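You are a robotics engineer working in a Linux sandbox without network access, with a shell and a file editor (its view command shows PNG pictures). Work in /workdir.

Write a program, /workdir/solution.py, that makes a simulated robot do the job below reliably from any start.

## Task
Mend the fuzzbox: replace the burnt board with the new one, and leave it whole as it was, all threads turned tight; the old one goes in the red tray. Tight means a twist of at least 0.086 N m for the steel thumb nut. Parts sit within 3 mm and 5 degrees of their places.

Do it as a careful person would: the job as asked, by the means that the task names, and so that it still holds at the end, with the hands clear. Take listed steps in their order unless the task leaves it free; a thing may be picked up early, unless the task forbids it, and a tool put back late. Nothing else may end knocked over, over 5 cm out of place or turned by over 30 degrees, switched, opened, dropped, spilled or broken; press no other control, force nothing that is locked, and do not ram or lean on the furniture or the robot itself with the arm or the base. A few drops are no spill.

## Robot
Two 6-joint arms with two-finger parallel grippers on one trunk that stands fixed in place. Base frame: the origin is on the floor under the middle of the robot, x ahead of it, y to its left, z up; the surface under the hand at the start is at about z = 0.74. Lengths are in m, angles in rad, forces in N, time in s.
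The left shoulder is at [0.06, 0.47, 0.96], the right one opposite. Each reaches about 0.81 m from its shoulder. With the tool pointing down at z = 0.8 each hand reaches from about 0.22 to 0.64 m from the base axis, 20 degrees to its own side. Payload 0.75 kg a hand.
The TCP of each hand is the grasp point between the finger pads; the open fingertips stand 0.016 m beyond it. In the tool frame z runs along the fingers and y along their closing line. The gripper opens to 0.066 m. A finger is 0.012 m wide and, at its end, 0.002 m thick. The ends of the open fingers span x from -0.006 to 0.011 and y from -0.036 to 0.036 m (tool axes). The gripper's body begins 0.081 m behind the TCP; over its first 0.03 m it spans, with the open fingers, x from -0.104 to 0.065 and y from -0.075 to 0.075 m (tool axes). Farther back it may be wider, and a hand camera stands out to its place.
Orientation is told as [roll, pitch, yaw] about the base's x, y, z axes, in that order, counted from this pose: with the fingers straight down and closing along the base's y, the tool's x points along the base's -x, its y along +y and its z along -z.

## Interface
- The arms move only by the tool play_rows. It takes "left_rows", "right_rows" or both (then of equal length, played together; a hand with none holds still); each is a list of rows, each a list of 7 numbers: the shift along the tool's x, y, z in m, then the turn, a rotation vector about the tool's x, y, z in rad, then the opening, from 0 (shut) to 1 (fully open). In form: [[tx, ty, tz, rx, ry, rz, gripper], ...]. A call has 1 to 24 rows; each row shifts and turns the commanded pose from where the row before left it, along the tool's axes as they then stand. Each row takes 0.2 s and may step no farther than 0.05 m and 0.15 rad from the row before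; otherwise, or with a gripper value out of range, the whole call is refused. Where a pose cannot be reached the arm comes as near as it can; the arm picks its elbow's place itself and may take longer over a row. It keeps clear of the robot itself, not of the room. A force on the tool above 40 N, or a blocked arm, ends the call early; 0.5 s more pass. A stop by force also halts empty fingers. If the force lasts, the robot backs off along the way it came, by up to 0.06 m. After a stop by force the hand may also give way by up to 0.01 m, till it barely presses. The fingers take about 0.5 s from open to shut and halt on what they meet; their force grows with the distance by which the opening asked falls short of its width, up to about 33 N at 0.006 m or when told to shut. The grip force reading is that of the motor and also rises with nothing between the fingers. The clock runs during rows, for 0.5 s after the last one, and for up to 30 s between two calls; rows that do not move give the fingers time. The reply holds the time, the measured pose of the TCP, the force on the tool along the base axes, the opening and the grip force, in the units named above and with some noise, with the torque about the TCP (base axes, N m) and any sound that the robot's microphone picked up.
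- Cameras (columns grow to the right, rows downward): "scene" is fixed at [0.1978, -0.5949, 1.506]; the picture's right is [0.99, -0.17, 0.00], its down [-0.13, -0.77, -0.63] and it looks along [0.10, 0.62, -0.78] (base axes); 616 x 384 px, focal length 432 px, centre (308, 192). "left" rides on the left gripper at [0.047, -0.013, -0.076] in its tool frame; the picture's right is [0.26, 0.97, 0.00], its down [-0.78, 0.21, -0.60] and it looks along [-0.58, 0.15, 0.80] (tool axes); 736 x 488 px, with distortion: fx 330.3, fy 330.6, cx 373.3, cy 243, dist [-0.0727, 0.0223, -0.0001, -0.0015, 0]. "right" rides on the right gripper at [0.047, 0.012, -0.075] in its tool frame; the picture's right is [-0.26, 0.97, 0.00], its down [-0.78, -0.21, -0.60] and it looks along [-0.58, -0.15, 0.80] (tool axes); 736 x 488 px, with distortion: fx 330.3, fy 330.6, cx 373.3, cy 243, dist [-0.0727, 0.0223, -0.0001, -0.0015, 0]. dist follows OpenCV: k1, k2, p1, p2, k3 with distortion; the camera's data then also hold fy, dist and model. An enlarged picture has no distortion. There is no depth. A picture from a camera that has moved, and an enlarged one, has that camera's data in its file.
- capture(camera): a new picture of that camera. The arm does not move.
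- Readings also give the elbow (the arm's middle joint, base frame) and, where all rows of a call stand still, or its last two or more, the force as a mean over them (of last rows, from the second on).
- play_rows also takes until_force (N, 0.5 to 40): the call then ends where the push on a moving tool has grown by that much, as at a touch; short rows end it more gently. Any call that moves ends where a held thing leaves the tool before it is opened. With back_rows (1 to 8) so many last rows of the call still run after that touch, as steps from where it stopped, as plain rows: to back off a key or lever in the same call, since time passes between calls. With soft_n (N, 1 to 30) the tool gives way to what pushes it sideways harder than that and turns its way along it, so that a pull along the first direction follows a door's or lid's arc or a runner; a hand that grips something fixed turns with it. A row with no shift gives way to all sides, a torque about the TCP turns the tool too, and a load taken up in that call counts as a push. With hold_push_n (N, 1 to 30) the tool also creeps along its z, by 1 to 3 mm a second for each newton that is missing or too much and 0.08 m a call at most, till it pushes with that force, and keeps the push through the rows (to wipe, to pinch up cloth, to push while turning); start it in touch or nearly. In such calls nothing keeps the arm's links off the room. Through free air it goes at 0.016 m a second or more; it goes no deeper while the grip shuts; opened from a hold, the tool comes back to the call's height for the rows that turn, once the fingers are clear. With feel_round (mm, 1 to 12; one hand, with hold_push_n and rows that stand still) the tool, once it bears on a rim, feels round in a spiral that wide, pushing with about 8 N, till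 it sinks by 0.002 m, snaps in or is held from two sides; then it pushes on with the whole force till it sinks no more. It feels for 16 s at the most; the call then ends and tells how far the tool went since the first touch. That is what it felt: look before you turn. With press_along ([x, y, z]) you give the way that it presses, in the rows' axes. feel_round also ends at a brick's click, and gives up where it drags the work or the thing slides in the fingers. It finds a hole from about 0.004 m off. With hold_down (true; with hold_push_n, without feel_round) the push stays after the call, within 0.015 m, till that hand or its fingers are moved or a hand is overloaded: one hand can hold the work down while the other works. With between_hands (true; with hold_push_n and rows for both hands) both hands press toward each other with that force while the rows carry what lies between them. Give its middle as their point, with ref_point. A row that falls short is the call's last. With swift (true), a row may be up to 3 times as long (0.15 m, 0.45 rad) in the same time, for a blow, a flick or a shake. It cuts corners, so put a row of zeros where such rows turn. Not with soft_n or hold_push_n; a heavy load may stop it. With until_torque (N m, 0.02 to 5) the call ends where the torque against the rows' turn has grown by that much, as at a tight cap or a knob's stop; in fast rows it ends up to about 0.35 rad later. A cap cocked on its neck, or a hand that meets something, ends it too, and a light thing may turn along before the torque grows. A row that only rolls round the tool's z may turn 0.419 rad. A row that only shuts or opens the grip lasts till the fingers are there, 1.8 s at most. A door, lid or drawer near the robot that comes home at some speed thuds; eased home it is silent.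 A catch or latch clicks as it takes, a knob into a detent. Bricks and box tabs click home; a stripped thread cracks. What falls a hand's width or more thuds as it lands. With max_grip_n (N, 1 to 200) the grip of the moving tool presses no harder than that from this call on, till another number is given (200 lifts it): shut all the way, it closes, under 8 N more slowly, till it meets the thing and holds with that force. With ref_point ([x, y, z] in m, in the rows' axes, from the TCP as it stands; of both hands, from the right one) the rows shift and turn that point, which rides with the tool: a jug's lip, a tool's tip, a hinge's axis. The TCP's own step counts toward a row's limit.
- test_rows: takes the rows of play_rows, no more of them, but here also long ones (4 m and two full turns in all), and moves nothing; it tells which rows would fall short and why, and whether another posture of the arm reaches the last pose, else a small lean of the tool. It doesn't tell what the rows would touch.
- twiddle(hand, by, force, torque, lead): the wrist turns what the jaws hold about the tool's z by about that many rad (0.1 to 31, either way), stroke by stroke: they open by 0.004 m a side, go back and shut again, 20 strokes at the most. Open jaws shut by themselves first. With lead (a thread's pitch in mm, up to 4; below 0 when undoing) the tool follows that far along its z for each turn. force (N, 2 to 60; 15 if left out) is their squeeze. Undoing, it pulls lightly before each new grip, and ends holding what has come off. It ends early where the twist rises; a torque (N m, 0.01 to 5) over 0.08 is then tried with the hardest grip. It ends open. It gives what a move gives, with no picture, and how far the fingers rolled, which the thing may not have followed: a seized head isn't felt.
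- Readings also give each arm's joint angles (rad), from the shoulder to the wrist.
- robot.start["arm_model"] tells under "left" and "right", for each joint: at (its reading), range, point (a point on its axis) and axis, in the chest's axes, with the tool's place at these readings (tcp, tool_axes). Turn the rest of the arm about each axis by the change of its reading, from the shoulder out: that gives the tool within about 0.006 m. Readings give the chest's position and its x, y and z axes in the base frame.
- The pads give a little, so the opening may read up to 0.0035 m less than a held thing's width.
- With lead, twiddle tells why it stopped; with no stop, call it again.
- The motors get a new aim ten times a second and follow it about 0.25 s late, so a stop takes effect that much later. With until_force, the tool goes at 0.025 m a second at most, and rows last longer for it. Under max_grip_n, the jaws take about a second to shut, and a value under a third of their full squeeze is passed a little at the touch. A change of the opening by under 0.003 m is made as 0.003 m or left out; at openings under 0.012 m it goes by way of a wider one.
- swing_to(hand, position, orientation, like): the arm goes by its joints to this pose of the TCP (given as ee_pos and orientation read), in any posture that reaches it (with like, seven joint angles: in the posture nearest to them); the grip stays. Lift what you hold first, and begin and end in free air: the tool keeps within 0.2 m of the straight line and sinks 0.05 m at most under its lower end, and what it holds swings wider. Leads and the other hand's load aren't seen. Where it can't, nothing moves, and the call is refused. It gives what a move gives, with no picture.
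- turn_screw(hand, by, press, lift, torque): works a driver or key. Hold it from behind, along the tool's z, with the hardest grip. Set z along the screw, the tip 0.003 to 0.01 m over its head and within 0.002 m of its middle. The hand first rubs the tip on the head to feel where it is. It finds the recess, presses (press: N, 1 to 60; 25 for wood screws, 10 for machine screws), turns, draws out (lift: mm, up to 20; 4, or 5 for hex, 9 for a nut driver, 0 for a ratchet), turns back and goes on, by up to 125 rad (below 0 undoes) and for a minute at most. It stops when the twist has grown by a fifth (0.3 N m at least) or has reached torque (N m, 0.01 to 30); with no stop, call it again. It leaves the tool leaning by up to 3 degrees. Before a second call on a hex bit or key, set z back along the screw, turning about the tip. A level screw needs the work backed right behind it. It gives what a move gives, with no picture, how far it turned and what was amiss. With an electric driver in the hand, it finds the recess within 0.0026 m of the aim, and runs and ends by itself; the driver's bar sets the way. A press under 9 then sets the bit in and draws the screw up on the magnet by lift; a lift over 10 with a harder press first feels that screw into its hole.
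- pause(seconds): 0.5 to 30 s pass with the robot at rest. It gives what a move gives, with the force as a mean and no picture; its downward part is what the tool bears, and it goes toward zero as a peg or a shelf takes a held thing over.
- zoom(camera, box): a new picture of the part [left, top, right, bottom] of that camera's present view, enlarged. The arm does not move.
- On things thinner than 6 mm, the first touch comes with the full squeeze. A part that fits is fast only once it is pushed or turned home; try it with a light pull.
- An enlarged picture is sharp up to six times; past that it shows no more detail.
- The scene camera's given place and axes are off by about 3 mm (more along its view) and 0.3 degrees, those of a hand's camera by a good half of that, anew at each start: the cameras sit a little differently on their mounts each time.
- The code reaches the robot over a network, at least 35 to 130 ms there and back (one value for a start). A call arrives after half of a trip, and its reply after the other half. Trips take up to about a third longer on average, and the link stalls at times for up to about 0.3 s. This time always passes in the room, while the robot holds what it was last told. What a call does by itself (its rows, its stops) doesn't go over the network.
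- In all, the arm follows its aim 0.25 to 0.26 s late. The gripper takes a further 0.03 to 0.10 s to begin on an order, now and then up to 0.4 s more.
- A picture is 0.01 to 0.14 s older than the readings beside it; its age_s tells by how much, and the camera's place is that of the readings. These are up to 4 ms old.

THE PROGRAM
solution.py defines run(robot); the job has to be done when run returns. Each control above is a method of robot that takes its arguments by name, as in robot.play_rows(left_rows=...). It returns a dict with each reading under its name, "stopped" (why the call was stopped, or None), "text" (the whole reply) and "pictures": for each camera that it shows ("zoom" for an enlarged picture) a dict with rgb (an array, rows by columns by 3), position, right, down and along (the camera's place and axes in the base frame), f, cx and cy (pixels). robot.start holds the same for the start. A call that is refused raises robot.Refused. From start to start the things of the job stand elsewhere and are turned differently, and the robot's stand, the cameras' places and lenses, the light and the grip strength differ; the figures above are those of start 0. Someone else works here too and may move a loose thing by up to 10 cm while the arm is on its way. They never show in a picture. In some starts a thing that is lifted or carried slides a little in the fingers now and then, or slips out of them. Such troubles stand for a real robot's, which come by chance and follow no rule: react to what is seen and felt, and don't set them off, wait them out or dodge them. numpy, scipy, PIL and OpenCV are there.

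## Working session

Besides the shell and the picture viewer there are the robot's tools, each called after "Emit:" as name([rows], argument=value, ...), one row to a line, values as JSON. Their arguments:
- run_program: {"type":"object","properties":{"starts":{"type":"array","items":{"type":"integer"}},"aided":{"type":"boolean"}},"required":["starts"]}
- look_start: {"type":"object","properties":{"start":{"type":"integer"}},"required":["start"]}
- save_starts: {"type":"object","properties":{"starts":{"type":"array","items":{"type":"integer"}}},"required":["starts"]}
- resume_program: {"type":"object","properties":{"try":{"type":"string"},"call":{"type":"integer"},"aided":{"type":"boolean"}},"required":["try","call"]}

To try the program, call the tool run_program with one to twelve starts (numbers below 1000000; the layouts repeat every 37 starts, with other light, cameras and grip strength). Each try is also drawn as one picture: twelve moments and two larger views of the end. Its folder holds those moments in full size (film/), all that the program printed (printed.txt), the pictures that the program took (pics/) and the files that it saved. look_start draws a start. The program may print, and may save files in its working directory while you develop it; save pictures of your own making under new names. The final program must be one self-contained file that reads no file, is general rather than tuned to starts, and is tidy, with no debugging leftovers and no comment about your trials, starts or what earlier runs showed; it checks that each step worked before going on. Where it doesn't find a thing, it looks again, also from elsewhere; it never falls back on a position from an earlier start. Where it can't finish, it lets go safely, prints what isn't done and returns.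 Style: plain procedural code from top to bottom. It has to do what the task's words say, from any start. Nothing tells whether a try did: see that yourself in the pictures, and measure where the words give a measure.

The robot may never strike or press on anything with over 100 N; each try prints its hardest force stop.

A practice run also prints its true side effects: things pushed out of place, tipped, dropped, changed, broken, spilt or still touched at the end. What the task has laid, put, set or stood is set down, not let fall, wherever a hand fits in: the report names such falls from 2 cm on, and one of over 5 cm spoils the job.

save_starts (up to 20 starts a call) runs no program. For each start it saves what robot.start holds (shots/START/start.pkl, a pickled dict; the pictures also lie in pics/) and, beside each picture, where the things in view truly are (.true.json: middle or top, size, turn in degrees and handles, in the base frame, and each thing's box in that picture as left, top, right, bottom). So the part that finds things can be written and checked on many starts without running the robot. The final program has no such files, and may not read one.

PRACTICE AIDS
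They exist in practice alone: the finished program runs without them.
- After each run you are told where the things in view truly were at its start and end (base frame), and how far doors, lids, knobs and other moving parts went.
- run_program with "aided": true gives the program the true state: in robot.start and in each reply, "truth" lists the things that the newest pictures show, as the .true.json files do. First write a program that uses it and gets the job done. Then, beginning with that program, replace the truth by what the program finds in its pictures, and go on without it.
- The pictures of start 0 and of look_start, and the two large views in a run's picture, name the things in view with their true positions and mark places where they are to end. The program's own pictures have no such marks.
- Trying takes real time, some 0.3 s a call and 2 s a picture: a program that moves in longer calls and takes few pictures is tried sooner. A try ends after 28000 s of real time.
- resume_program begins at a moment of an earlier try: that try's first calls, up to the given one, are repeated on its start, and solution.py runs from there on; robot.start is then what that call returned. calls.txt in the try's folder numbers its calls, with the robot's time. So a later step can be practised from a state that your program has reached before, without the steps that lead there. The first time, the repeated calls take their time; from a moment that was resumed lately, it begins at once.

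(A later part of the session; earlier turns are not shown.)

```bash
cd /workdir/dev; cat parts/20_shapes.py parts/40_vis.py
```

```text
# ---------------------------------------------------------------- shapes
# A shape lists its solids from front to back, each as (points, cue, traits...). The cue tells how the
# logarithms of red, green and blue step up across the outline, going in; a solid without one only hides
# what follows. Of a "top" solid only the upper edge counts, and what follows a "hollow" one lies inside it.

CUES = {"pink": (1, -2, 1), "green": (-1, 2, -1), "warm": (1.5, 0, -1.5), "red": (1.5, -1.5, 0),
        "pale": (-2, 1, 1.5), "dark": (-0.4, -0.4, -0.4), "sooty": (-2.5, 2, 0), "black": (-1.5, 0.3, 0.3),
        "any": (0, 0, 0)}

# The box's frame lies in the middle of the cover's top face, y toward the knobs.
STUDS = [(-0.057, -0.014), (0.057, -0.014)]
SHAFTS = [(-0.024, 0.038), (0.024, 0.038)]
SWITCH = (0.0, -0.030)
FLATS = 0.06 + np.arange(12) * np.pi / 6  # yaws at which the pads meet the flats of a knob, and so don't turn it

BUTTON = [(prism(circle(0.0063, *SWITCH), 0.023), "green"), (prism(circle(0.009, *SWITCH), 0, 0.023), None)]
CLOSED = BUTTON + [(np.vstack([prism(oblong(0.145, 0.12), 0), prism(oblong(0.143, 0.118), -0.04)]), "pink", "top")]
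COVER = BUTTON + [(prism(oblong(0.145, 0.12), -0.003, 0), "pink")]
PINS = [(prism(circle(0.0035, *at), -0.035, 0.014), None) for at in STUDS + SHAFTS]
FLOOR = prism(oblong(0.1342, 0.1091, 0.003), -0.0352)
CASE = PINS + [(prism(circle(0.0085, *at), -0.035, -0.011), None) for at in SHAFTS] + [
    (prism(oblong(0.1452, 0.12, 0.006), -0.04, -0.0041), "pink", "top", "hollow"), (FLOOR, None, "hollow"),
    (prism(oblong(0.139, 0.1145, 0.003), -0.0025), "green", "hollow"), (FLOOR, "green")]
NUT = [(prism(circle(0.0106), 0.0125), "pale", "hollow"), (prism(circle(0.0028), 0.013), "dark")]
KNOB = [(prism(circle(0.0088), 0.016), "pale"), (prism(circle(0.0097), 0.0006, 0.0147), "any")]
ON_ITS_SIDE = frame(axes=turn(np.pi / 2 * Y))
LYING_NUT = [(carry(raised(ON_ITS_SIDE, 0.0105), prism(circle(0.0108)[12:21], -0.0048, 0.0048)), "pale")]
LYING_KNOB = [(carry(raised(ON_ITS_SIDE, 0.0095), prism(circle(0.0097), -0.0075, 0.0075)), "pale")]
UPTURNED_NUT = [(prism(circle(0.0106), 0.0095), "pale", "hollow"), (prism(circle(0.0028), 0.013), "dark")]
UPTURNED_KNOB = [(prism(circle(0.0095), 0.0158), "pale", "hollow"), (prism(circle(0.003), 0.016), "dark")]
FITTED_NUT = [(prism(circle(0.0106), 0.0125), "green"), (prism(circle(0.011), 0, 0.013), None)]
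STUD_TIP = [(np.vstack([prism(circle(0.0018), 0.0125), prism(circle(0.0023), 0, 0.01)]), "green")]
SHAFT_TIP = [(prism(circle(0.002), 0.0147), "green")]
FITTED_KNOB = [(prism(circle(0.0097), 0.0006, 0.0147), "green")]
TRAY = [(prism(oblong(0.14, 0.11, 0.0075), 0.003, 0.0225), "warm", "top")]

HANDLE = prism(oblong(0.0196, 0.0156), 0.0096, 0.0242)
PLATE = prism(oblong(0.0759, 0.0459), 0.008, 0.0096)
CAPACITORS = [(prism(circle(0.004, 0.028, y), 0.0096, 0.018), None) for y in (-0.012, 0.012)]
RESISTORS = [(prism(oblong(0.009, 0.003, 0.001, -0.028, y), 0.0116), "red") for y in (-0.015, -0.005, 0.005, 0.015)]
NEW_BOARD = [(HANDLE, "warm")] + CAPACITORS + RESISTORS + [(PLATE, "green")]
BURNT_BOARD = [(HANDLE, None)] + CAPACITORS + [(PLATE, "black")]
BURNT_BOARD_ON_RED = BURNT_BOARD[:-1] + [(PLATE, "sooty")]

# One finger with a margin, as two solids; y counts from its pad.
FINGER = [np.array([(0.009, -0.001, 0.019), (-0.0035, -0.001, 0.019), (0.009, 0.003, 0.019), (-0.014, -0.001, -0.06),
                    (0.025, -0.001, -0.06), (0.025, 0.036, -0.06), (-0.014, 0.036, -0.06)]),
          np.array([(0.021, 0.014, -0.028), (0.021, 0.03, -0.028), (0.028, 0.05, -0.045), (-0.02, 0.03, -0.03),
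                    (-0.02, 0.05, -0.06), (0.028, 0.0, -0.06), (0.028, 0.05, -0.06)])]

# The ends of the two open fingers, exactly.
FINGER_END = np.vstack([prism(oblong(0.0098, 0.0018, 0, 0.0034, 0.0009), 0.0166),
                        prism(oblong(0.0182, 0.0097, 0, 0.0035, 0.00485), -0.0034)])
FINGER_ROOT = prism(oblong(0.0202, 0.0117, 0, 0.0035, 0.00485), -0.02, -0.0024)
FINGERTIPS = [((solid + SPAN / 2 * Y) * [1, side, 1], cue)
              for side in (1, -1) for solid, cue in ((FINGER_ROOT, None), (FINGER_END, "black"))]


def shifted(shape, pose):
    return [(carry(pose, solid), *facts) for solid, *facts in shape]


# ---------------------------------------------------------------- things

def new_thing(name, shape, size, level_z=TABLE, pinch=(0, 0, 0), **facts):
    """size is the thing's length and width, level_z the height of its frame when it stands on the table."""
    return SimpleNamespace(name=name, shape=shape, size=size, level_z=level_z, round=size[0] == size[1],
                           pinch=np.array(pinch), pose=None, spot=None, fitted=False, lost_by=None, **facts)


def new_part(name, shape, size, seat, pinch, width, depth, fitted_shape=(), pin=(), tumbled=((), ()), **facts):
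    """seat is the part's place in the box's frame and depth how far above it the part begins to go in.
    It is gripped at pinch, in its own frame, and the opening then reads width."""
    part = new_thing(name, shape, size, pinch=pinch, seat=frame(seat), width=width, depth=depth, in_hand=None, rise=0.0,
                     fitted_shape=fitted_shape, pin=shifted(pin, frame([*seat[:2], 0])), **facts)
    part.upright_shape, part.lying_shape, part.upturned_shape = shape, *tumbled
    part.fitted = True
    return part


def new_job(robot):
    box = new_thing("the fuzzbox", None, (0.151, 0.12), DECK)
    job = SimpleNamespace(
        robot=robot, box=box, arms=[new_arm(robot, "left", box), new_arm(robot, "right", box)],
        tray=new_thing("the red tray", TRAY, (0.14, 0.11)),
        knobs=[new_part(f"the {side} knob", KNOB, (0.02, 0.02), (*at, 0.002), (0, 0, 0.009), 0.018, 0.013,
                        FITTED_KNOB, SHAFT_TIP, (LYING_KNOB, UPTURNED_KNOB))
               for side, at in zip(("left", "right"), SHAFTS)],
        nuts=[new_part(f"the {side} nut", NUT, (0.022, 0.022), (*at, 0), (0, 0, 0.0095), 0.02, 0.0084,
                       FITTED_NUT, STUD_TIP, (LYING_NUT, UPTURNED_NUT))
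              for side, at in zip(("left", "right"), STUDS)],
        cover=new_part("the cover", COVER, (0.145, 0.12), (0, 0, 0), (*SWITCH, 0.014), 0.012, 0.017,
                       level_z=TABLE + 0.003, colours=[(155, 75, 103)]))
    job.burnt, job.spare = (
        new_part(name, shape, (0.076, 0.046), (0, -0.02, -0.036), (0, 0, 0.019), 0.015, 0.008, colours=colours)
        for name, shape, colours in [("the burnt board", BURNT_BOARD, [(55, 50, 46)]),
                                     ("the new board", NEW_BOARD, [(52, 90, 66), (22, 58, 28)])])
    job.things = [job.box, job.tray, *job.knobs, *job.nuts, job.cover, job.burnt, job.spare]
    job.arms[0].other, job.arms[1].other = job.arms[::-1]
    set_fitted(job, job.spare, False)
    return job


def set_fitted(job, part, fitted):
    if fitted and not part.fitted:
        part.spot = None
    part.fitted = fitted
    on_top = [solid for small in job.nuts + job.knobs if small.fitted
              for solid in shifted(small.fitted_shape, small.seat)]
    job.box.shape = on_top + CLOSED if job.cover.fitted else CASE


def over_box(job, pose, margin=0.0):
    return (np.abs((inv(job.box.pose) @ pose)[:2, 3]) < np.array(job.cover.size) / 2 + margin).all()


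def pose_of(job, thing):
    return job.box.pose @ thing.seat if thing.fitted else thing.pose


# ---------------------------------------------------------------- pictures

def make_view(picture, pose):
    lens = np.array([[picture["f"], 0, picture["cx"]], [0, picture.get("fy", picture["f"]), picture["cy"]], [0, 0, 1]])
    rgb = np.asarray(picture["rgb"], np.float32)
    if "dist" in picture:
        rgb = cv2.undistort(rgb, lens, np.asarray(picture["dist"], float))
    return {"rgb": cv2.GaussianBlur(rgb, (0, 0), 0.8), "lens": lens, "pose": pose,
            "free": np.ones(rgb.shape[:2], np.uint8)}


def blank_out(view, points):
    ring = cv2.convexHull(np.clip(project(view, points), -3e4, 3e4).round().astype(np.int32))
    cv2.fillConvexPoly(view["free"], ring, 0)


def look(arm):
    """A picture from the hand's camera once the arm has settled, with the fingers marked as in the way."""
    take_readings(arm, arm.robot.pause(seconds=0.5))
    picture = arm.robot.capture(camera=arm.name)["pictures"][arm.name]
    arm.angles = angles_at(arm, camera_pose(picture) @ inv(arm.mount), arm.angles)
    arm.pose = true_pose(arm, arm.angles, arm.fix)
    view = make_view(picture, true_camera(arm, arm.angles, arm.fix))
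    for solid in FINGER:
        for side in (1, -1):
            blank_out(view, carry(arm.pose, (solid + arm.width / 2 * Y) * [1, side, 1]))
    return view


def project(view, points):
    rays = carry(inv(view["pose"]), points) @ view["lens"].T
    return rays[..., :2] / np.maximum(rays[..., 2:], 0.005)


def sample(image, pixels):
    grid = np.clip(pixels, -9, 9999).astype(np.float32).reshape(len(pixels), -1, 2)
    return cv2.remap(image, grid, None, cv2.INTER_LINEAR).reshape(pixels.shape[:-1] + image.shape[2:])


def contrast(inner, outer, cues):
    step = np.log((inner + 12) / (outer + 12))
    plain = 2 * np.abs(step.mean(-1)) + 3 * norm(step - step.mean(-1, keepdims=True), axis=-1)
    return np.where(cues.any(-1), (step * cues).sum(-1), plain)


def outline(view, shape, pose):
    """Points of the shape that lie on its visible outlines, with outward normals in the picture and cues."""
    free, found = view["free"].copy(), []
    for solid, cue, *traits in shape:
        pixels = project(view, carry(pose, solid))
        ring = cv2.convexHull(pixels.astype(np.float32), returnPoints=False)[:, 0]
        if cue:
            after = np.roll(ring, -1)
            sides = pixels[after] - pixels[ring]
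            lengths = norm(sides, axis=1) + 1e-9
            spans = np.minimum(lengths, 500)
            ends = np.cumsum(spans)
            count = max(12, int(ends[-1] / 5), min(32, int(ends[-1] / 3)))
            marks = (np.arange(count) + 0.5) * ends[-1] / count
            side = np.searchsorted(ends, marks)
            share = ((ends[side] - marks) / spans[side])[:, None]
            spots = solid[ring[side]] * share + solid[after[side]] * (1 - share)
            outward = sides[side, ::-1] * [1, -1] / lengths[side, None]
            near = project(view, carry(pose, spots))[:, None] + outward[:, None] * [[-3], [0], [3]]
            seen = sample(free, near).all(1)
            if "top" in traits:
                seen &= spots[:, 2] > solid[:, 2].max() - 0.002
            found.append((spots[seen], outward[seen], np.tile(CUES[cue], (seen.sum(), 1))))
        corners = np.clip(pixels[ring], -3e4, 3e4).round().astype(np.int32)
        if "hollow" in traits:
            free &= cv2.polylines(cv2.fillConvexPoly(np.zeros_like(free), corners, 1), [corners], True, 1, 9)
        else:
            cv2.fillConvexPoly(free, corners, 0)
    return [np.vstack(column) for column in zip(*found)]


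def find_edges(view, pixels, normals, cues, reach):
    """How far along each normal the likeliest edge lies, and how much to trust it."""
    steps = np.arange(-reach - 2, reach + 2.1, 0.5)
    spots = pixels[:, None] + normals[:, None] * steps[:, None]
    along = normals[:, None, ::-1] * [1.5, -1.5]
    colours = sum(sample(view["rgb"], spots + k * along) for k in (-1, 0, 1)) / 3
    free = sample(view["free"], spots + along * 2) & sample(view["free"], spots - along * 2)
    strength = contrast(colours[:, :-8], colours[:, 8:], cues[:, None]) * free[:, :-8] * free[:, 8:]
    slope = norm(colours[:, 6:-2] - colours[:, 2:-6], axis=-1)
    peak = (slope[:, 1:-1] >= slope[:, :-2]) & (slope[:, 1:-1] > slope[:, 2:])
    offsets = steps[5:-5]
    merit = peak * np.tanh(strength[:, 1:-1] / 0.6) * np.exp(-0.7 * (offsets / reach) ** 2)
    best, rows = merit.argmax(1), np.arange(len(pixels))
    before, at, after = (slope[rows, best + k] for k in range(3))
    shift = offsets[best] + np.clip(0.25 * (after - before) / np.maximum(2 * at - before - after, 1e-6), -0.25, 0.25)
    return shift, np.clip((merit[rows, best] - 0.12) / 0.3, 0, 1)


def fit(view, shape, guess, slack, reaches=(12, 8, 5, 3, 3)):
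    """Move the shape onto the picture's edges, held near the guess by slack (its likely
    error in shift and turn). Gives the pose and the share of the outline that lies on edges."""
    pose, stiffness = guess, np.diag(1 / np.square(slack))
    for reach in reaches:
        points, normals, cues = outline(view, shape, pose)
        if len(points) < 10:
            return pose, 0.0
        pixels = project(view, carry(pose, points))
        shift, trust = find_edges(view, pixels, normals, cues, reach)
        edges = pixels + normals * shift[:, None]
        for scale in (0.5, 0.3, 0.2):
            placed = carry(pose, points)
            pixels = project(view, placed)
            miss = ((edges - pixels) * normals).sum(1)
            pull = np.stack([((project(view, placed + 1e-5 * axis) - pixels) * normals).sum(1) / 1e-5
                             for axis in (X, Y, Z)], 1)
            rates = np.hstack([pull, np.cross(placed - pose[:3, 3], pull)])
            weight = trust / (1 + (miss / (reach * scale)) ** 2) ** 2 / (reach / 3) ** 2
            pose = nudge(pose, np.linalg.solve(rates.T @ (rates * weight[:, None]) + stiffness,
                                               rates.T @ (weight * miss) - stiffness @ difference(pose, guess)))
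    in_glare = sample(view["rgb"], pixels[:, None] + normals[:, None] * [[-2], [2]]).min((1, 2)) > 215
    return pose, np.sum(trust * (np.abs(miss) < 1.2) * ~in_glare) / (len(miss) - 0.7 * in_glare.sum() + 5)


def sweep(view, shape, guess, span, step, yaws, count):
    """The level shifts and turns of the guess whose outlines show the most contrast."""
    ticks = np.arange(-span, span + step / 2, step)
    shifts = np.stack(np.meshgrid(ticks, ticks, [0.0], indexing="ij"), -1).reshape(-1, 3)
    margin = max(2.0, 0.8 * step * view["lens"][0, 0] / norm(guess[:3, 3] - view["pose"][:3, 3]))
    whole = dict(view, free=np.ones((1500, 1500), np.uint8), lens=view["lens"].copy())
    whole["lens"][:2, 2] += 750 - project(view, guess[:3, 3])
    hits = []
    for yaw in yaws:
        pose = nudge(guess, np.r_[0, 0, 0, yaw * Z])
        points, normals, cues = outline(whole, shape, pose)
        keep = slice(None, None, 1 + len(points) // 100)
        pixels = project(view, carry(pose, points[keep])[:, None] + shifts)
        inner, outer = pixels - margin * normals[keep, None], pixels + margin * normals[keep, None]
        free = sample(view["free"], inner) & sample(view["free"], outer)
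        gain = np.tanh(contrast(sample(view["rgb"], inner), sample(view["rgb"], outer), cues[keep, None]) / 0.5)
        score = ((gain * free).sum(0) / (0.7 * free.sum(0) + 0.3 * len(free))).astype(np.float32)
        tops = np.flatnonzero(score == cv2.dilate(score.reshape(len(ticks), -1), np.ones((5, 5))).ravel())
        hits += [(score[k], frame(shifts[k]) @ pose) for k in tops[np.argsort(-score[tops])[:count]]]
    return [pose for _, pose in sorted(hits, key=lambda hit: -hit[0])[:count]]
```

```bash
cd /workdir/dev; cat parts/50_find.py
```

```text
# ---------------------------------------------------------------- finding things

def viewpoint(arm, place, distance, yaw, lean=0.0):
    """A pose that shows the place just beyond the fingertips, or beside what they hold, swung round it into reach."""
    sight = (TIP - 0.004) * Z - arm.mount[:3, 3]
    if arm.held:
        sight, distance, yaw = np.array([-0.1, 0.7 * arm.side, 0.7]), distance + 0.1, (yaw - heading(arm, place)) / 3
    pose = hand_pose(place, yaw, lean)
    pose[:3, 3] -= pose[:3, :3] @ sight / norm(sight) * distance
    while stretch(arm, pose) > REACH + 0.015:
        axes = turn(heading(arm, pose[:3, 3]) * Z)
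        pose = nudge(pose, np.r_[axes @ X * -0.002, axes @ Y * -0.02])
    return pose


def look_from(arm, pose):
    if not arm.held:
        arm.opening = SPAN
    travel(arm, pose)
    return look(arm)


def locate(view, shape, guesses, slack):
    return max((fit(view, shape, guess, slack) for guess in guesses), key=lambda found: found[1], default=(None, 0.0))


def glimpse(view, thing, least=0.5):
    """Whether the picture shows the thing about where it was; if so, its pose is renewed."""
    slack = [0.003, 0.003, 0.0007, 0.004, 0.004, 0.001] if thing.round else [0.003, 0.003, 0.002, 0.004, 0.004, 0.05]
    pose, support = locate(view, thing.shape, [thing.pose], slack)
    if support < 0.78:
        yaws = [0.0] if thing.round else [-0.14, -0.07, 0, 0.07, 0.14]
        guesses = sweep(view, thing.shape, thing.pose, 0.018, 0.002, yaws, 3)
        if thing.shape is NEW_BOARD:
            guesses.append(pose @ level(0 * Z, np.pi))
        farther = locate(view, thing.shape, guesses, slack)
        if farther[1] > support + 0.08:
            pose, support = farther
    if support > least:
        thing.pose = level(carry(pose, thing.pinch), yaw_of(pose)) @ frame(-thing.pinch)
    return support > least


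def scan(job, view, thing, span):
    """Whether the picture shows the thing anywhere within span of where it was; if so, its pose is renewed."""
    yaws = [0.0] if thing.round else np.arange(36) * np.pi / 18
    step = np.clip(thing.size[0] / 18, 0.0025, 0.006)
    others = [pose_of(job, other) for other in job.things
              if other is not thing and not (thing is job.box and other.fitted)]
    guesses = [guess for guess in sweep(view, thing.shape, thing.pose, span, step, yaws, 14)
               if all(other is None or norm((guess - other)[:2, 3]) > 0.01 + thing.size[1] / 4 for other in others)]
    slack = [0.01, 0.01, 0.002, 0.01, 0.01, 0.001] if thing.round else [0.015] * 3 + [0.08] * 3
    pose, support = locate(view, thing.shape, guesses, slack)
    if support > 0.62:
        thing.pose = level([*pose[:2, 3], thing.pose[2, 3]], yaw_of(pose))
    return support > 0.62


def search(job, arm, thing, span=0.15):
    """Look for the thing from high up and from several sides; gives True each time that it seems to show."""
    place = thing.pose[:3, 3].copy()
    for aside, lean, shift in [(0, -0.3, (0, 0)), (0.9, -0.1, (0, 0)), (-0.7, -0.3, (0, 0)),
                               (0.5, -0.3, (-0.08, -0.08)), (0.5, -0.3, (-0.08, 0.08)), (0, 0, (0.05, 0))]:
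        rest(arm.other)
        view = look_from(arm, viewpoint(arm, place + [*shift, 0], 0.22, heading(arm, place) + aside * arm.side, lean))
        thing.pose = level(place + [*shift, 0], yaw_of(thing.pose))
        if scan(job, view, thing, span):
            yield True
    thing.pose[:3, 3] = place


def inspect(arm, thing):
    """Whether a close look, from one side or another, shows the thing where it was."""
    for aside, lean in [(0, -0.25), (0.9, 0.05)]:
        place = thing.pose[:3, 3]
        distance = max(0.075, DECK + 0.055 - place[2])
        view = look_from(arm, viewpoint(arm, place, distance, heading(arm, place) + aside * arm.side, lean))
        if glimpse(view, thing):
            return True
    return False


def find(job, arm, thing):
    rest(arm.other)
    if not inspect(arm, thing) and not any(inspect(arm, thing) for _ in search(job, arm, thing)):
        if thing is not job.box and thing is not job.tray:  # it may have been knocked over, or pushed onto something
            thing.lost_by = arm
        raise RuntimeError(thing.name + " was not found")


def agreed_fit(views, shape, guess, slack):
    """The pose of the shape on which the pictures agree, and their mean support for it."""
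    fits = [fit(view, shape, guess, slack, (5, 3, 3)) for view in views]
    weights = np.array([support for _, support in fits]) ** 4 + 1e-9
    pose = nudge(guess, np.average([difference(found, guess) for found, _ in fits], 0, weights))
    return pose, np.mean([fit(view, shape, pose, [2e-4] * 6, (3, 3))[1] for view in views])


def scan_for_round_part(job, views, part, place, span):
    """The ways in which the pictures may show a fallen knob or nut within span of the place, on the
    cover or on the table, each as its support, pose and shape, the likeliest first."""
    found = []
    hidden = [carry(pose_of(job, other), other.fitted_shape[-1][0])
              for other in job.knobs + job.nuts if other is not part]
    for height, in_the_way in ((DECK, BUTTON), (TABLE, CLOSED)):
        for view, solid in product(views, hidden + [carry(job.box.pose, in_the_way[-1][0])]):
            blank_out(view, solid)
        for view, shape in product(views, (part.upright_shape, part.lying_shape, part.upturned_shape)):
            yaws = np.arange(8 if shape is part.lying_shape else 1) * np.pi / 8
            for guess in sweep(view, shape, level([*place[:2], height]), span, 0.0025, yaws, 5):
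                if over_box(job, guess) == (height == DECK) and 0.22 < guess[0, 3] < job.box.home[0, 3] + 0.14:
                    pose, support = agreed_fit(views, shape, guess, [0.003, 0.003, 0.0005, 0.004, 0.004, 0.3])
                    found.append((support, level([*pose[:2, 3], height], yaw_of(pose)), shape))
    found.sort(key=lambda way: -way[0])
    return [way for count, way in enumerate(found)
            if way[0] > 0.3 and all(norm((way[1] - better[1])[:3, 3]) > 0.02 for better in found[:count])]


def likeness(view, colours):
    """How like one of these colours each pixel is, from 0 to 1; not a number where the fingers hide it."""
    step = np.log((view["rgb"][:, :, None] + 12) / np.add(colours, 12, dtype=np.float32))
    light = step.mean(-1)
    distance = np.square((step - light[..., None]) / 0.28).sum(-1) + np.square(light / 0.6)
    return np.where(view["free"], 1 / (1 + distance.min(-1) ** 2), np.nan)


def scan_for_flat_part(job, views, part, place, span):
    """The same for the cover or a board, which may lie at any slant: a patch of its colour with edges all round."""
    ring = prism([at for at in product(np.linspace(-1, 1, 9), repeat=2) if np.abs(at).max() == 1], 0)
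    half, top = np.r_[part.size, 0] / 2, part.shape[-1][0][:, 2].max()
    rings = ring * np.array([0.6 * half, half - 0.002, half + 0.002])[:, None, None]
    images = [np.dstack([np.log(view["rgb"] + 12), likeness(view, part.colours)]) for view in views]

    def misfit(values):
        placed = rings @ Rotation.from_euler("ZXY", values[3:].T).inv().as_matrix() + values[:3].T[:, None]
        deep, inner, outer = np.stack([[sample(image, pixels) for pixels in project(view, placed)]
                                       for view, image in zip(views, images)], 1)
        edge = np.tanh(norm((inner - outer)[..., :3], axis=-1) / 0.6) * np.minimum(1, 2 * inner[..., 3])
        return -np.nan_to_num(((deep + inner) / 2 - outer)[..., 3] + edge, nan=0.2).mean((0, 2)) / 2

    bounds = [*(place[:2, None] + [-span, span]), (TABLE, DECK + 0.03), (-2.5, 2.5), (-0.9, 0.9), (-0.9, 0.9)]
    best = min((differential_evolution(misfit, bounds, strategy="rand1bin", maxiter=300, popsize=80, seed=seed,
                                       mutation=(0.3, 0.7), recombination=0.9, polish=False, updating="deferred",
                                       vectorized=True) for seed in range(3)), key=lambda result: result.fun)
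    guess = frame(best.x[:3], Rotation.from_euler("ZXY", best.x[3:]).as_matrix())
    ways_round = [agreed_fit(views, part.shape, guess @ level(-top * Z, yaw), [0.002] * 3 + [0.05] * 3)
                  for yaw in (0, np.pi)]
    pose, _ = max(ways_round, key=lambda way: way[1] + 0.025 * np.cos(yaw_of(way[0]) - yaw_of(part.pose)))
    return [(-best.fun, pose, part.shape)] if -best.fun > 0.3 else []


def look_round(arm, place, distance):
    return [look_from(arm, viewpoint(arm, place, distance, heading(arm, place) + aside * arm.side, lean))
            for aside, lean in [(-0.9, 0), (1.2, 0), (0, -0.35)]]


def find_fallen(job, arm, part):
    """Find a fallen part from afar and see from near by how it lies; its pose and shape are renewed."""
    scan_for, near = (scan_for_round_part, 0.075) if part.round else (scan_for_flat_part, 0.13)
    best = (0.36, None, None)
    for place in part.pose[:3, 3] + [(0, 0, 0), (-0.06, -0.1, 0), (-0.06, 0.1, 0)]:
        for _, pose, _ in scan_for(job, look_round(arm, place, 0.2), part, place, 0.2)[:3]:
            if best[0] < 0.55:
                views = look_round(arm, pose[:3, 3], near + max(0, DECK - 0.005 - pose[2, 3]))
                best = max([best] + scan_for(job, views, part, pose[:3, 3], part.size[1]), key=lambda way: way[0])
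        if best[0] > 0.45:
            break
    require(best[2], part.name + " was not found")
    note('fallen', best[0])
    _, part.pose, part.shape = best


def bare_table(arm, cells):
    """Which cells of the table on the arm's side show plain wood."""
    bare = np.zeros(cells.shape[:2], np.uint8)
    for place, yaw in [((0.34, 0.44), 0.1), ((0.3, 0.12), -0.2), ((0.4, 0.3), -1.4)]:
        view = look_from(arm, hand_pose([place[0], place[1] * arm.side, 1.0], yaw * arm.side, -0.35))
        shades = np.log(cv2.GaussianBlur(view["rgb"], (0, 0), 1.5) + 12)
        smooth = cv2.morphologyEx(shades, cv2.MORPH_GRADIENT, np.ones((7, 7))).max(-1) < 0.16
        hues = -np.diff(shades, axis=-1)
        seen = sample(view["free"], project(view, cells))
        seen_hues = sample(hues, project(view, cells))[seen > 0]
        wood = np.median(seen_hues[seen_hues[:, 1] >= np.median(seen_hues[:, 1])], axis=0)
        wooden = (np.abs(hues - wood) < [0.2, 0.6 * wood[1]]).all(-1) | (view["rgb"].min(-1) > 205)
        bare |= seen & sample((smooth & wooden).astype(np.uint8), project(view, cells))
    return bare


def choose_spot(job, arm, part):
    """Whether there is a free place for the part on the arm's side of the table; if so, it is kept for it."""
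    rest(arm.other)
    cells = np.stack(np.meshgrid(np.arange(0.1, 0.7, 0.004), np.arange(-0.72, 0.72, 0.004), TABLE, indexing="ij"), -1)
    cells = cells[:, :, 0]
    if arm.held is not job.cover:  # which would hide the table
        arm.bare = bare_table(arm, cells)
    bare = arm.bare * np.ones(cells.shape[:2], np.uint8)
    for other in job.things:
        for pose in (None if other.fitted else other.pose, other.spot):
            if pose is not None and (other is not part or arm.held):
                bare[(np.abs(carry(inv(pose), cells)[..., :2]) < np.array(other.size) / 2 + 0.006).all(-1)] = 0
    room = cv2.distanceTransform(np.pad(bare, 1), cv2.DIST_L2, 5)[1:-1, 1:-1] * 0.004

    # Wood counts as table if it is near the things that stand there and no edge lies between.
    box = job.box.pose[:3, 3]
    standing = np.array([thing.pose[:2, 3] for thing in (job.box, job.tray, job.spare)])
    beyond = np.maximum(standing.min(0) - cells[..., :2], cells[..., :2] - standing.max(0)).max(-1)
    patches = cv2.connectedComponents((room > 0.009).astype(np.uint8))[1]
    away = norm(cells[..., :2] - arm.points[1][:2], axis=-1)
    allowed = ((beyond < 0.2) & np.isin(patches, patches[beyond < 0.05]) & (away > 0.24) & (away < REACH - 0.04)
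               & (cells[..., 0] > NEAREST + norm(part.pinch[:2]))
               & (norm(cells - box, axis=-1) > 0.14 + part.size[1] / 2))
    detour = norm(cells - [box[0] - 0.06, box[1] + 0.2 * arm.side, TABLE], axis=-1)

    best = -np.inf
    plan = np.stack(np.meshgrid(*[np.linspace(-0.5, 0.5, 11) * max(side, 0.04) for side in part.size], 0), -1)
    for yaw in -np.pi / 2 + arm.side * np.array([0] if part.round else [0, 0.5, 1, 1.57, -0.5]):
        offsets = (carry(level(0 * Z, yaw), plan.reshape(-1, 3))[:, :2] / 0.004).round().astype(int)
        margin = np.min([np.roll(room, -offset, (0, 1)) for offset in offsets], axis=0)
        merit = np.where(allowed & (margin > 0.009), np.minimum(margin, 0.035) - 0.08 * detour, -np.inf)
        if merit.max() > best + 0.001:
            best, part.spot = merit.max(), level([*cells.reshape(-1, 3)[merit.argmax(), :2], part.level_z], yaw)
    note('spot', part.name, best, None if part.spot is None else part.spot[:3, 3], picture=(bare, allowed, part))
    return best > -np.inf


# ---------------------------------------------------------------- calibration

def solve_fix(arm, sightings, box, box_slack):
    """The arm's errors, and the box's place, that best explain how its camera saw the box and the fingertips."""
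    spread = np.r_[0.012, 0.008, 0.008, 0.06, 0.06, 0.1, 0.008, 0.004, 0.003, [0.0013] * 3, [0.002] * 3,
                   box_slack * np.array([1, 1, 5])]

    def placed(values):
        return level(box[:3, 3] + [*values[15:17], 0], yaw_of(box) + values[17])

    def misses(scaled):
        values = scaled * spread
        rows = [difference(true_camera(arm, angles, values[:15]) @ seen, placed(values)) for angles, seen in sightings]
        rows = (np.array(rows) / [4e-4, 4e-4, 5e-4, 3e-3, 3e-3, 2e-3]).ravel()
        rows = np.append(rows, (carry(nudge(arm.mount, values[9:15]), arm.tips) - TIP * Z) / 3e-4)
        return np.r_[rows / (1 + (rows / 4) ** 2) ** 0.25, scaled]

    result = least_squares(misses, np.r_[arm.fix, 0, 0, 0] / spread, max_nfev=20)
    arm.fix = (result.x * spread)[:15]
    arm.pose = true_pose(arm, arm.angles, arm.fix)
    return placed(result.x * spread), np.abs(result.fun[:-len(spread)]).max()


def see_fingertips(arm, views):
    """Note where the camera sees the fingertips, which alone stay sharp in the mean of several pictures."""
    mean = dict(views[0], rgb=np.mean([view["rgb"] for view in views], axis=0),
                pose=nudge(arm.mount, arm.fix[9:]), free=np.ones_like(views[0]["free"]))
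    guesses = [frame(depth * Z) for depth in (-0.003, 0, 0.003)]
    pose, support = locate(mean, FINGERTIPS, guesses, [0.002] * 3 + [0.003] * 3)
    if support > 0.7:
        arm.tips = carry(inv(mean["pose"]) @ pose, TIP * Z)
    note('tips', support, carry(pose, TIP * Z) * 1e3)


def calibrate(arm, box, box_slack):
    """Look at the box from several sides to learn where the hand truly is. Tells whether the looks agree."""
    views, sightings, arm.opening = [], [], SPAN
    rest(arm.other)
    for aside, lean, distance in [(0, -0.2, 0.14), (-1.3, 0, 0.1), (-0.5, 0.35, 0.12), (0.1, -0.3, 0.08),
                                  (1.9, -0.2, 0.085), (1.0, 0, 0.08), (0, 0, 0.075)]:
        place = box.pose[:3, 3]
        move(arm, viewpoint(arm, place, distance, heading(arm, place) + aside * arm.side, lean))
        view = look(arm)
        views.append(view)
        guesses = sweep(view, box.shape, box.pose, 0.036 if len(sightings) < 2 else 0.012, 0.003, (-0.1, 0, 0.1), 2)
        pose, support = locate(view, box.shape, guesses, [0.015] * 3 + [0.08] * 3)
        if support > 0.45:
            sightings.append((arm.angles, inv(view["pose"]) @ pose))
            box.pose, _ = solve_fix(arm, sightings, box.pose, box_slack)
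        elif len(views) > len(sightings) + 2 or (box_slack > 0.01 and not sightings):
            return False
    see_fingertips(arm, views)
    box.pose, miss = solve_fix(arm, sightings, box.pose, box_slack)
    note('calib', arm.name, len(sightings), round(miss, 2), (arm.fix * 1e3).round(1), box.pose[:3, 3].round(4))
    return miss < 6


def calibrate_both(job):
    """Calibrate the nearer arm on the box, and then the other one on the place that the first has found."""
    first = best_arm(job, job.box.pose)
    return calibrate(first, job.box, 0.03) and calibrate(first.other, job.box, 0.0003)
```

```bash
cd /workdir/dev; cat parts/60_hand.py
```

```text
# ---------------------------------------------------------------- handling

def pinch_pose(arm, *grips, wanted=0.0, bank=0.0):
    """The pose for the first of these grips, each a place and a yaw, leant as near as wanted as all can be reached."""
    choices = [[hand_pose(place, yaw, lean, bank) @ frame(-PINCH) for place, yaw in grips]
               for lean in sorted(np.arange(-35, 36) * 0.02, key=lambda lean: abs(lean - wanted))]
    return min(choices, key=lambda hands: max(REACH, *(stretch(arm, hand) for hand in hands)))[0]


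def grip_pose(arm, part, *poses):
    """How the arm grips the part at the first pose so that it also gets to the others:
    a round part as suits the last pose, any other across its width."""
    twist = 0 if arm.side > 0 else np.pi
    if part.round:
        first, last = (heading(arm, pose[:3, 3]) - yaw_of(pose) for pose in (poses[0], poses[-1]))
        twist = nearest_angle(FLATS[np.abs(wrap(FLATS - first)) < 2], last)
    return pinch_pose(arm, *[(carry(pose, part.pinch), yaw_of(pose) + twist) for pose in poses])


def low_pose(arm, box, tip, way):
    """The fingers lying low, their tip and the way they point given in the box's frame, mirrored for the left hand."""
    place = carry(box, np.multiply(tip, [-arm.side, 1, 1]))
    inward = -arm.side * wrap(yaw_of(box) + np.arctan2(way[1], -arm.side * way[0]))
    inward = max(inward, (0.41 - place[0]) / 0.075)  # keeps the wrist off the robot's stand
    return hand_pose(place, -arm.side * inward, 1.1) @ frame([-0.008, 0, -TIP])


def come_in_low(arm, goal):
    swing(arm, frame([0.01, 0.05 * arm.side, 0.09]) @ goal)
    arm.opening, arm.lying_low = 0.0, True
    for height in (0.07, 0.035, 0.014, 0.005):
        move(arm, raised(goal, height), stride=0.008)
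    move(arm, raised(goal, -0.003), stride=0.002, free=False)


def pressing_pose(arm, box, part):
    """How the arm's shut fingers, lying low, bear on the box while the other hand works on the part."""
    across, along, height = part.seat[:3, 3]
    if height < 0:
        tip, way = (0.033, -0.052, -0.005), (-0.56, 0.83)  # on the front rim of the open case
    elif along > 0 and across * arm.side > 0:
        tip, way = (0.005, 0.008, 0), (-0.56, 0.83)  # in the middle, for the far knob
    else:
        tip, way = (0.056, 0.017, 0), (-0.87, 0.5)  # at its own end of the cover
    return low_pose(arm, box, tip, way)


def hold_box(job, arm, part):
    """Press the box down on the table until the arm is sent to rest."""
    goal = pressing_pose(arm, job.box.pose, part)
    stand_back(job)
    come_in_low(arm, goal)
    require(abs(arm.pose[2, 3] - goal[2, 3]) < 0.005, "the holding hand met something on its way down")
    bear(arm, arm.angles, -27 * Z)
    require(abs(arm.pose[2, 3] - goal[2, 3]) < 0.007, "the holding hand slid off the box")


def reach_for(job, arm, part, hand):
    """Bring the open fingers round the part, after a last look from just above it."""
    before, view = pose_of(job, part), look_from(arm, raised(hand, 0.04))
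    require(glimpse(view, job.box if part.fitted else part), part.name + " is no longer where it was")
    arm.opening = part.width + 0.015
    descend(arm, pose_of(job, part) @ inv(before) @ hand)


def take_hold(job, arm, part, askew=False):
    grip(arm, 0)
    require(arm.width > 0.007 if askew else abs(arm.width - part.width) < 0.003, "the fingers missed " + part.name)
    part.in_hand = inv(arm.pose) @ pose_of(job, part)
    part.in_hand[1, 3] -= carry(part.in_hand, part.pinch)[1]
    arm.held, arm.snapped = part, False


def grasp(job, arm, part, hand):
    reach_for(job, arm, part, hand)
    take_hold(job, arm, part)


def check_hold(arm):
    """See how the held part lies in the fingers now. Gives the picture, with the part marked as in the way."""
    part, view = arm.held, look(arm)
    require(arm.width > 0.004, part.name + " slipped out of the fingers")
    from_hand = dict(view, pose=inv(arm.pose) @ view["pose"])
    slack = [0.002, 0.0005, 0.001, 0.005, 0.02, 0.001 if part.round else 0.03]
    pose, support = fit(from_hand, part.shape, part.in_hand, slack)
    if support > 0.25:
        part.in_hand = pose
    for solid, *_ in part.shape:
        blank_out(view, carry(arm.pose @ part.in_hand, solid * [1.1, 1.1, 1]))
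    return view


def hand_for(arm, pose):
    """The hand's pose that brings the held part to this pose; a round part ends turned if the wrist needs that."""
    hand = pose @ inv(arm.held.in_hand)
    aside = heading(arm, pose[:3, 3]) - facing(arm, hand)
    if arm.held.round and abs(aside) > 0.4:
        hand = level(pose[:3, 3], aside) @ frame(-pose[:3, 3]) @ hand
    return hand


def let_go(arm):
    bear(arm, arm.angles, 0 * Z)
    grip(arm, arm.width + 0.014)
    arm.held = None


def withdraw(arm):
    let_go(arm)
    move(arm, raised(arm.pose, 0.035), stride=0.007, free=False)


def set_down(arm, pose):
    part = arm.held
    travel(arm, raised(hand_for(arm, pose), 0.035))
    check_hold(arm)
    hand = hand_for(arm, pose)
    for height in (0.018, 0.005):
        move(arm, raised(hand, height), stride=0.005)
    move(arm, raised(hand, -0.002), stride=0.002, free=False)
    reached = arm.pose @ part.in_hand
    note('down', part.name, (difference(reached, pose) * 1e3).round(1))
    require(reached[2, 3] < pose[2, 3] + 0.007, "something is in the way of " + part.name)
    part.pose, part.spot = level([*reached[:2, 3], pose[2, 3]], yaw_of(reached)), None
    withdraw(arm)


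def pick_up(job, arm, part, goal):
    find(job, arm, part)
    grasp(job, arm, part, grip_pose(arm, part, part.pose, goal))
    part.spot = part.pose
    move(arm, raised(arm.pose, 0.02), stride=0.005, free=False)


def height_over_seat(job, arm):
    return (arm.pose @ arm.held.in_hand)[2, 3] - (job.box.pose @ arm.held.seat)[2, 3]


def lift_off(job, arm, start):
    """Draw the held part straight up until it is clear of its pins."""
    part = arm.held
    move(arm, raised(start, part.depth + 0.012), stride=0.002, free=False)
    require(arm.pose[2, 3] > start[2, 3] + part.depth + 0.002, part.name + " does not come off")
    part.pose = pose_of(job, part)
    set_fitted(job, part, False)


def sight_seat(job, arm):
    """Carry the held part over the box and see where exactly its seat is."""
    part = arm.held
    hand = raised(hand_for(arm, job.box.pose @ part.seat), 0.05 - part.seat[2, 3])
    travel(arm, hand @ frame(-0.022 * X) if part.pin else hand)
    view = check_hold(arm)
    if not part.pin or not glimpse(view, job.box):
        watch_box(job, arm)
    if not part.pin:
        return job.box.pose @ part.seat
    pose, support = fit(view, part.pin, job.box.pose, [0.0015, 0.0015, 1e-4, 1e-4, 1e-4, 1e-4], (6, 4, 3, 3))
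    return (pose if support > 0.25 else job.box.pose) @ part.seat


def lower_in(job, arm, gap):
    """Lower the held part onto its seat, trying round about until it sinks to within this gap of it."""
    part = arm.held
    for count in range(6):
        offset = (0.0005 if part.pin else 0.0009) * np.sqrt(count) * turn(2.4 * count * Z) @ X
        hand = hand_for(arm, frame(offset) @ sight_seat(job, arm))
        travel(arm, raised(hand, part.depth + 0.02))
        for height in (0.012, 0.007, 0.003):
            move(arm, raised(hand, part.depth + height), stride=0.002)
        note('aim', part.name, (difference(arm.pose, hand) * 1e3).round(1), (offset * 1e3).round(1))
        move(arm, raised(hand, -0.002), stride=0.0012, free=False)
        note('   over seat', round(height_over_seat(job, arm) * 1e3, 1), (difference(arm.pose, hand) * 1e3).round(1))
        if height_over_seat(job, arm) > 0.002:
            bear(arm, arm.angles, -11 * Z)
            note('   pushed', round(height_over_seat(job, arm) * 1e3, 1), (difference(arm.pose, hand) * 1e3).round(1))
        if arm.width > 0.004 and height_over_seat(job, arm) < gap:
            return
        move(arm, raised(arm.pose, 0.015), stride=0.003, free=False)
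    raise RuntimeError(part.name + " does not go onto its seat")


def watch_box(job, arm):
    """Have the other hand make sure that the box is still there while this one's load hides it."""
    before, place, other = job.box.pose, job.box.pose[:3, 3], arm.other
    view = look_from(other, viewpoint(other, place, 0.22, heading(other, place), 0.45))
    blank_out(view, carry(arm.pose @ arm.held.in_hand, arm.held.shape[-1][0] * [1.05, 1.05, 1]))
    require(glimpse(view, job.box, 0.35) and norm((job.box.pose - before)[:2, 3]) < 0.012,
            "the fuzzbox is no longer where it was")
    job.box.pose = before
```

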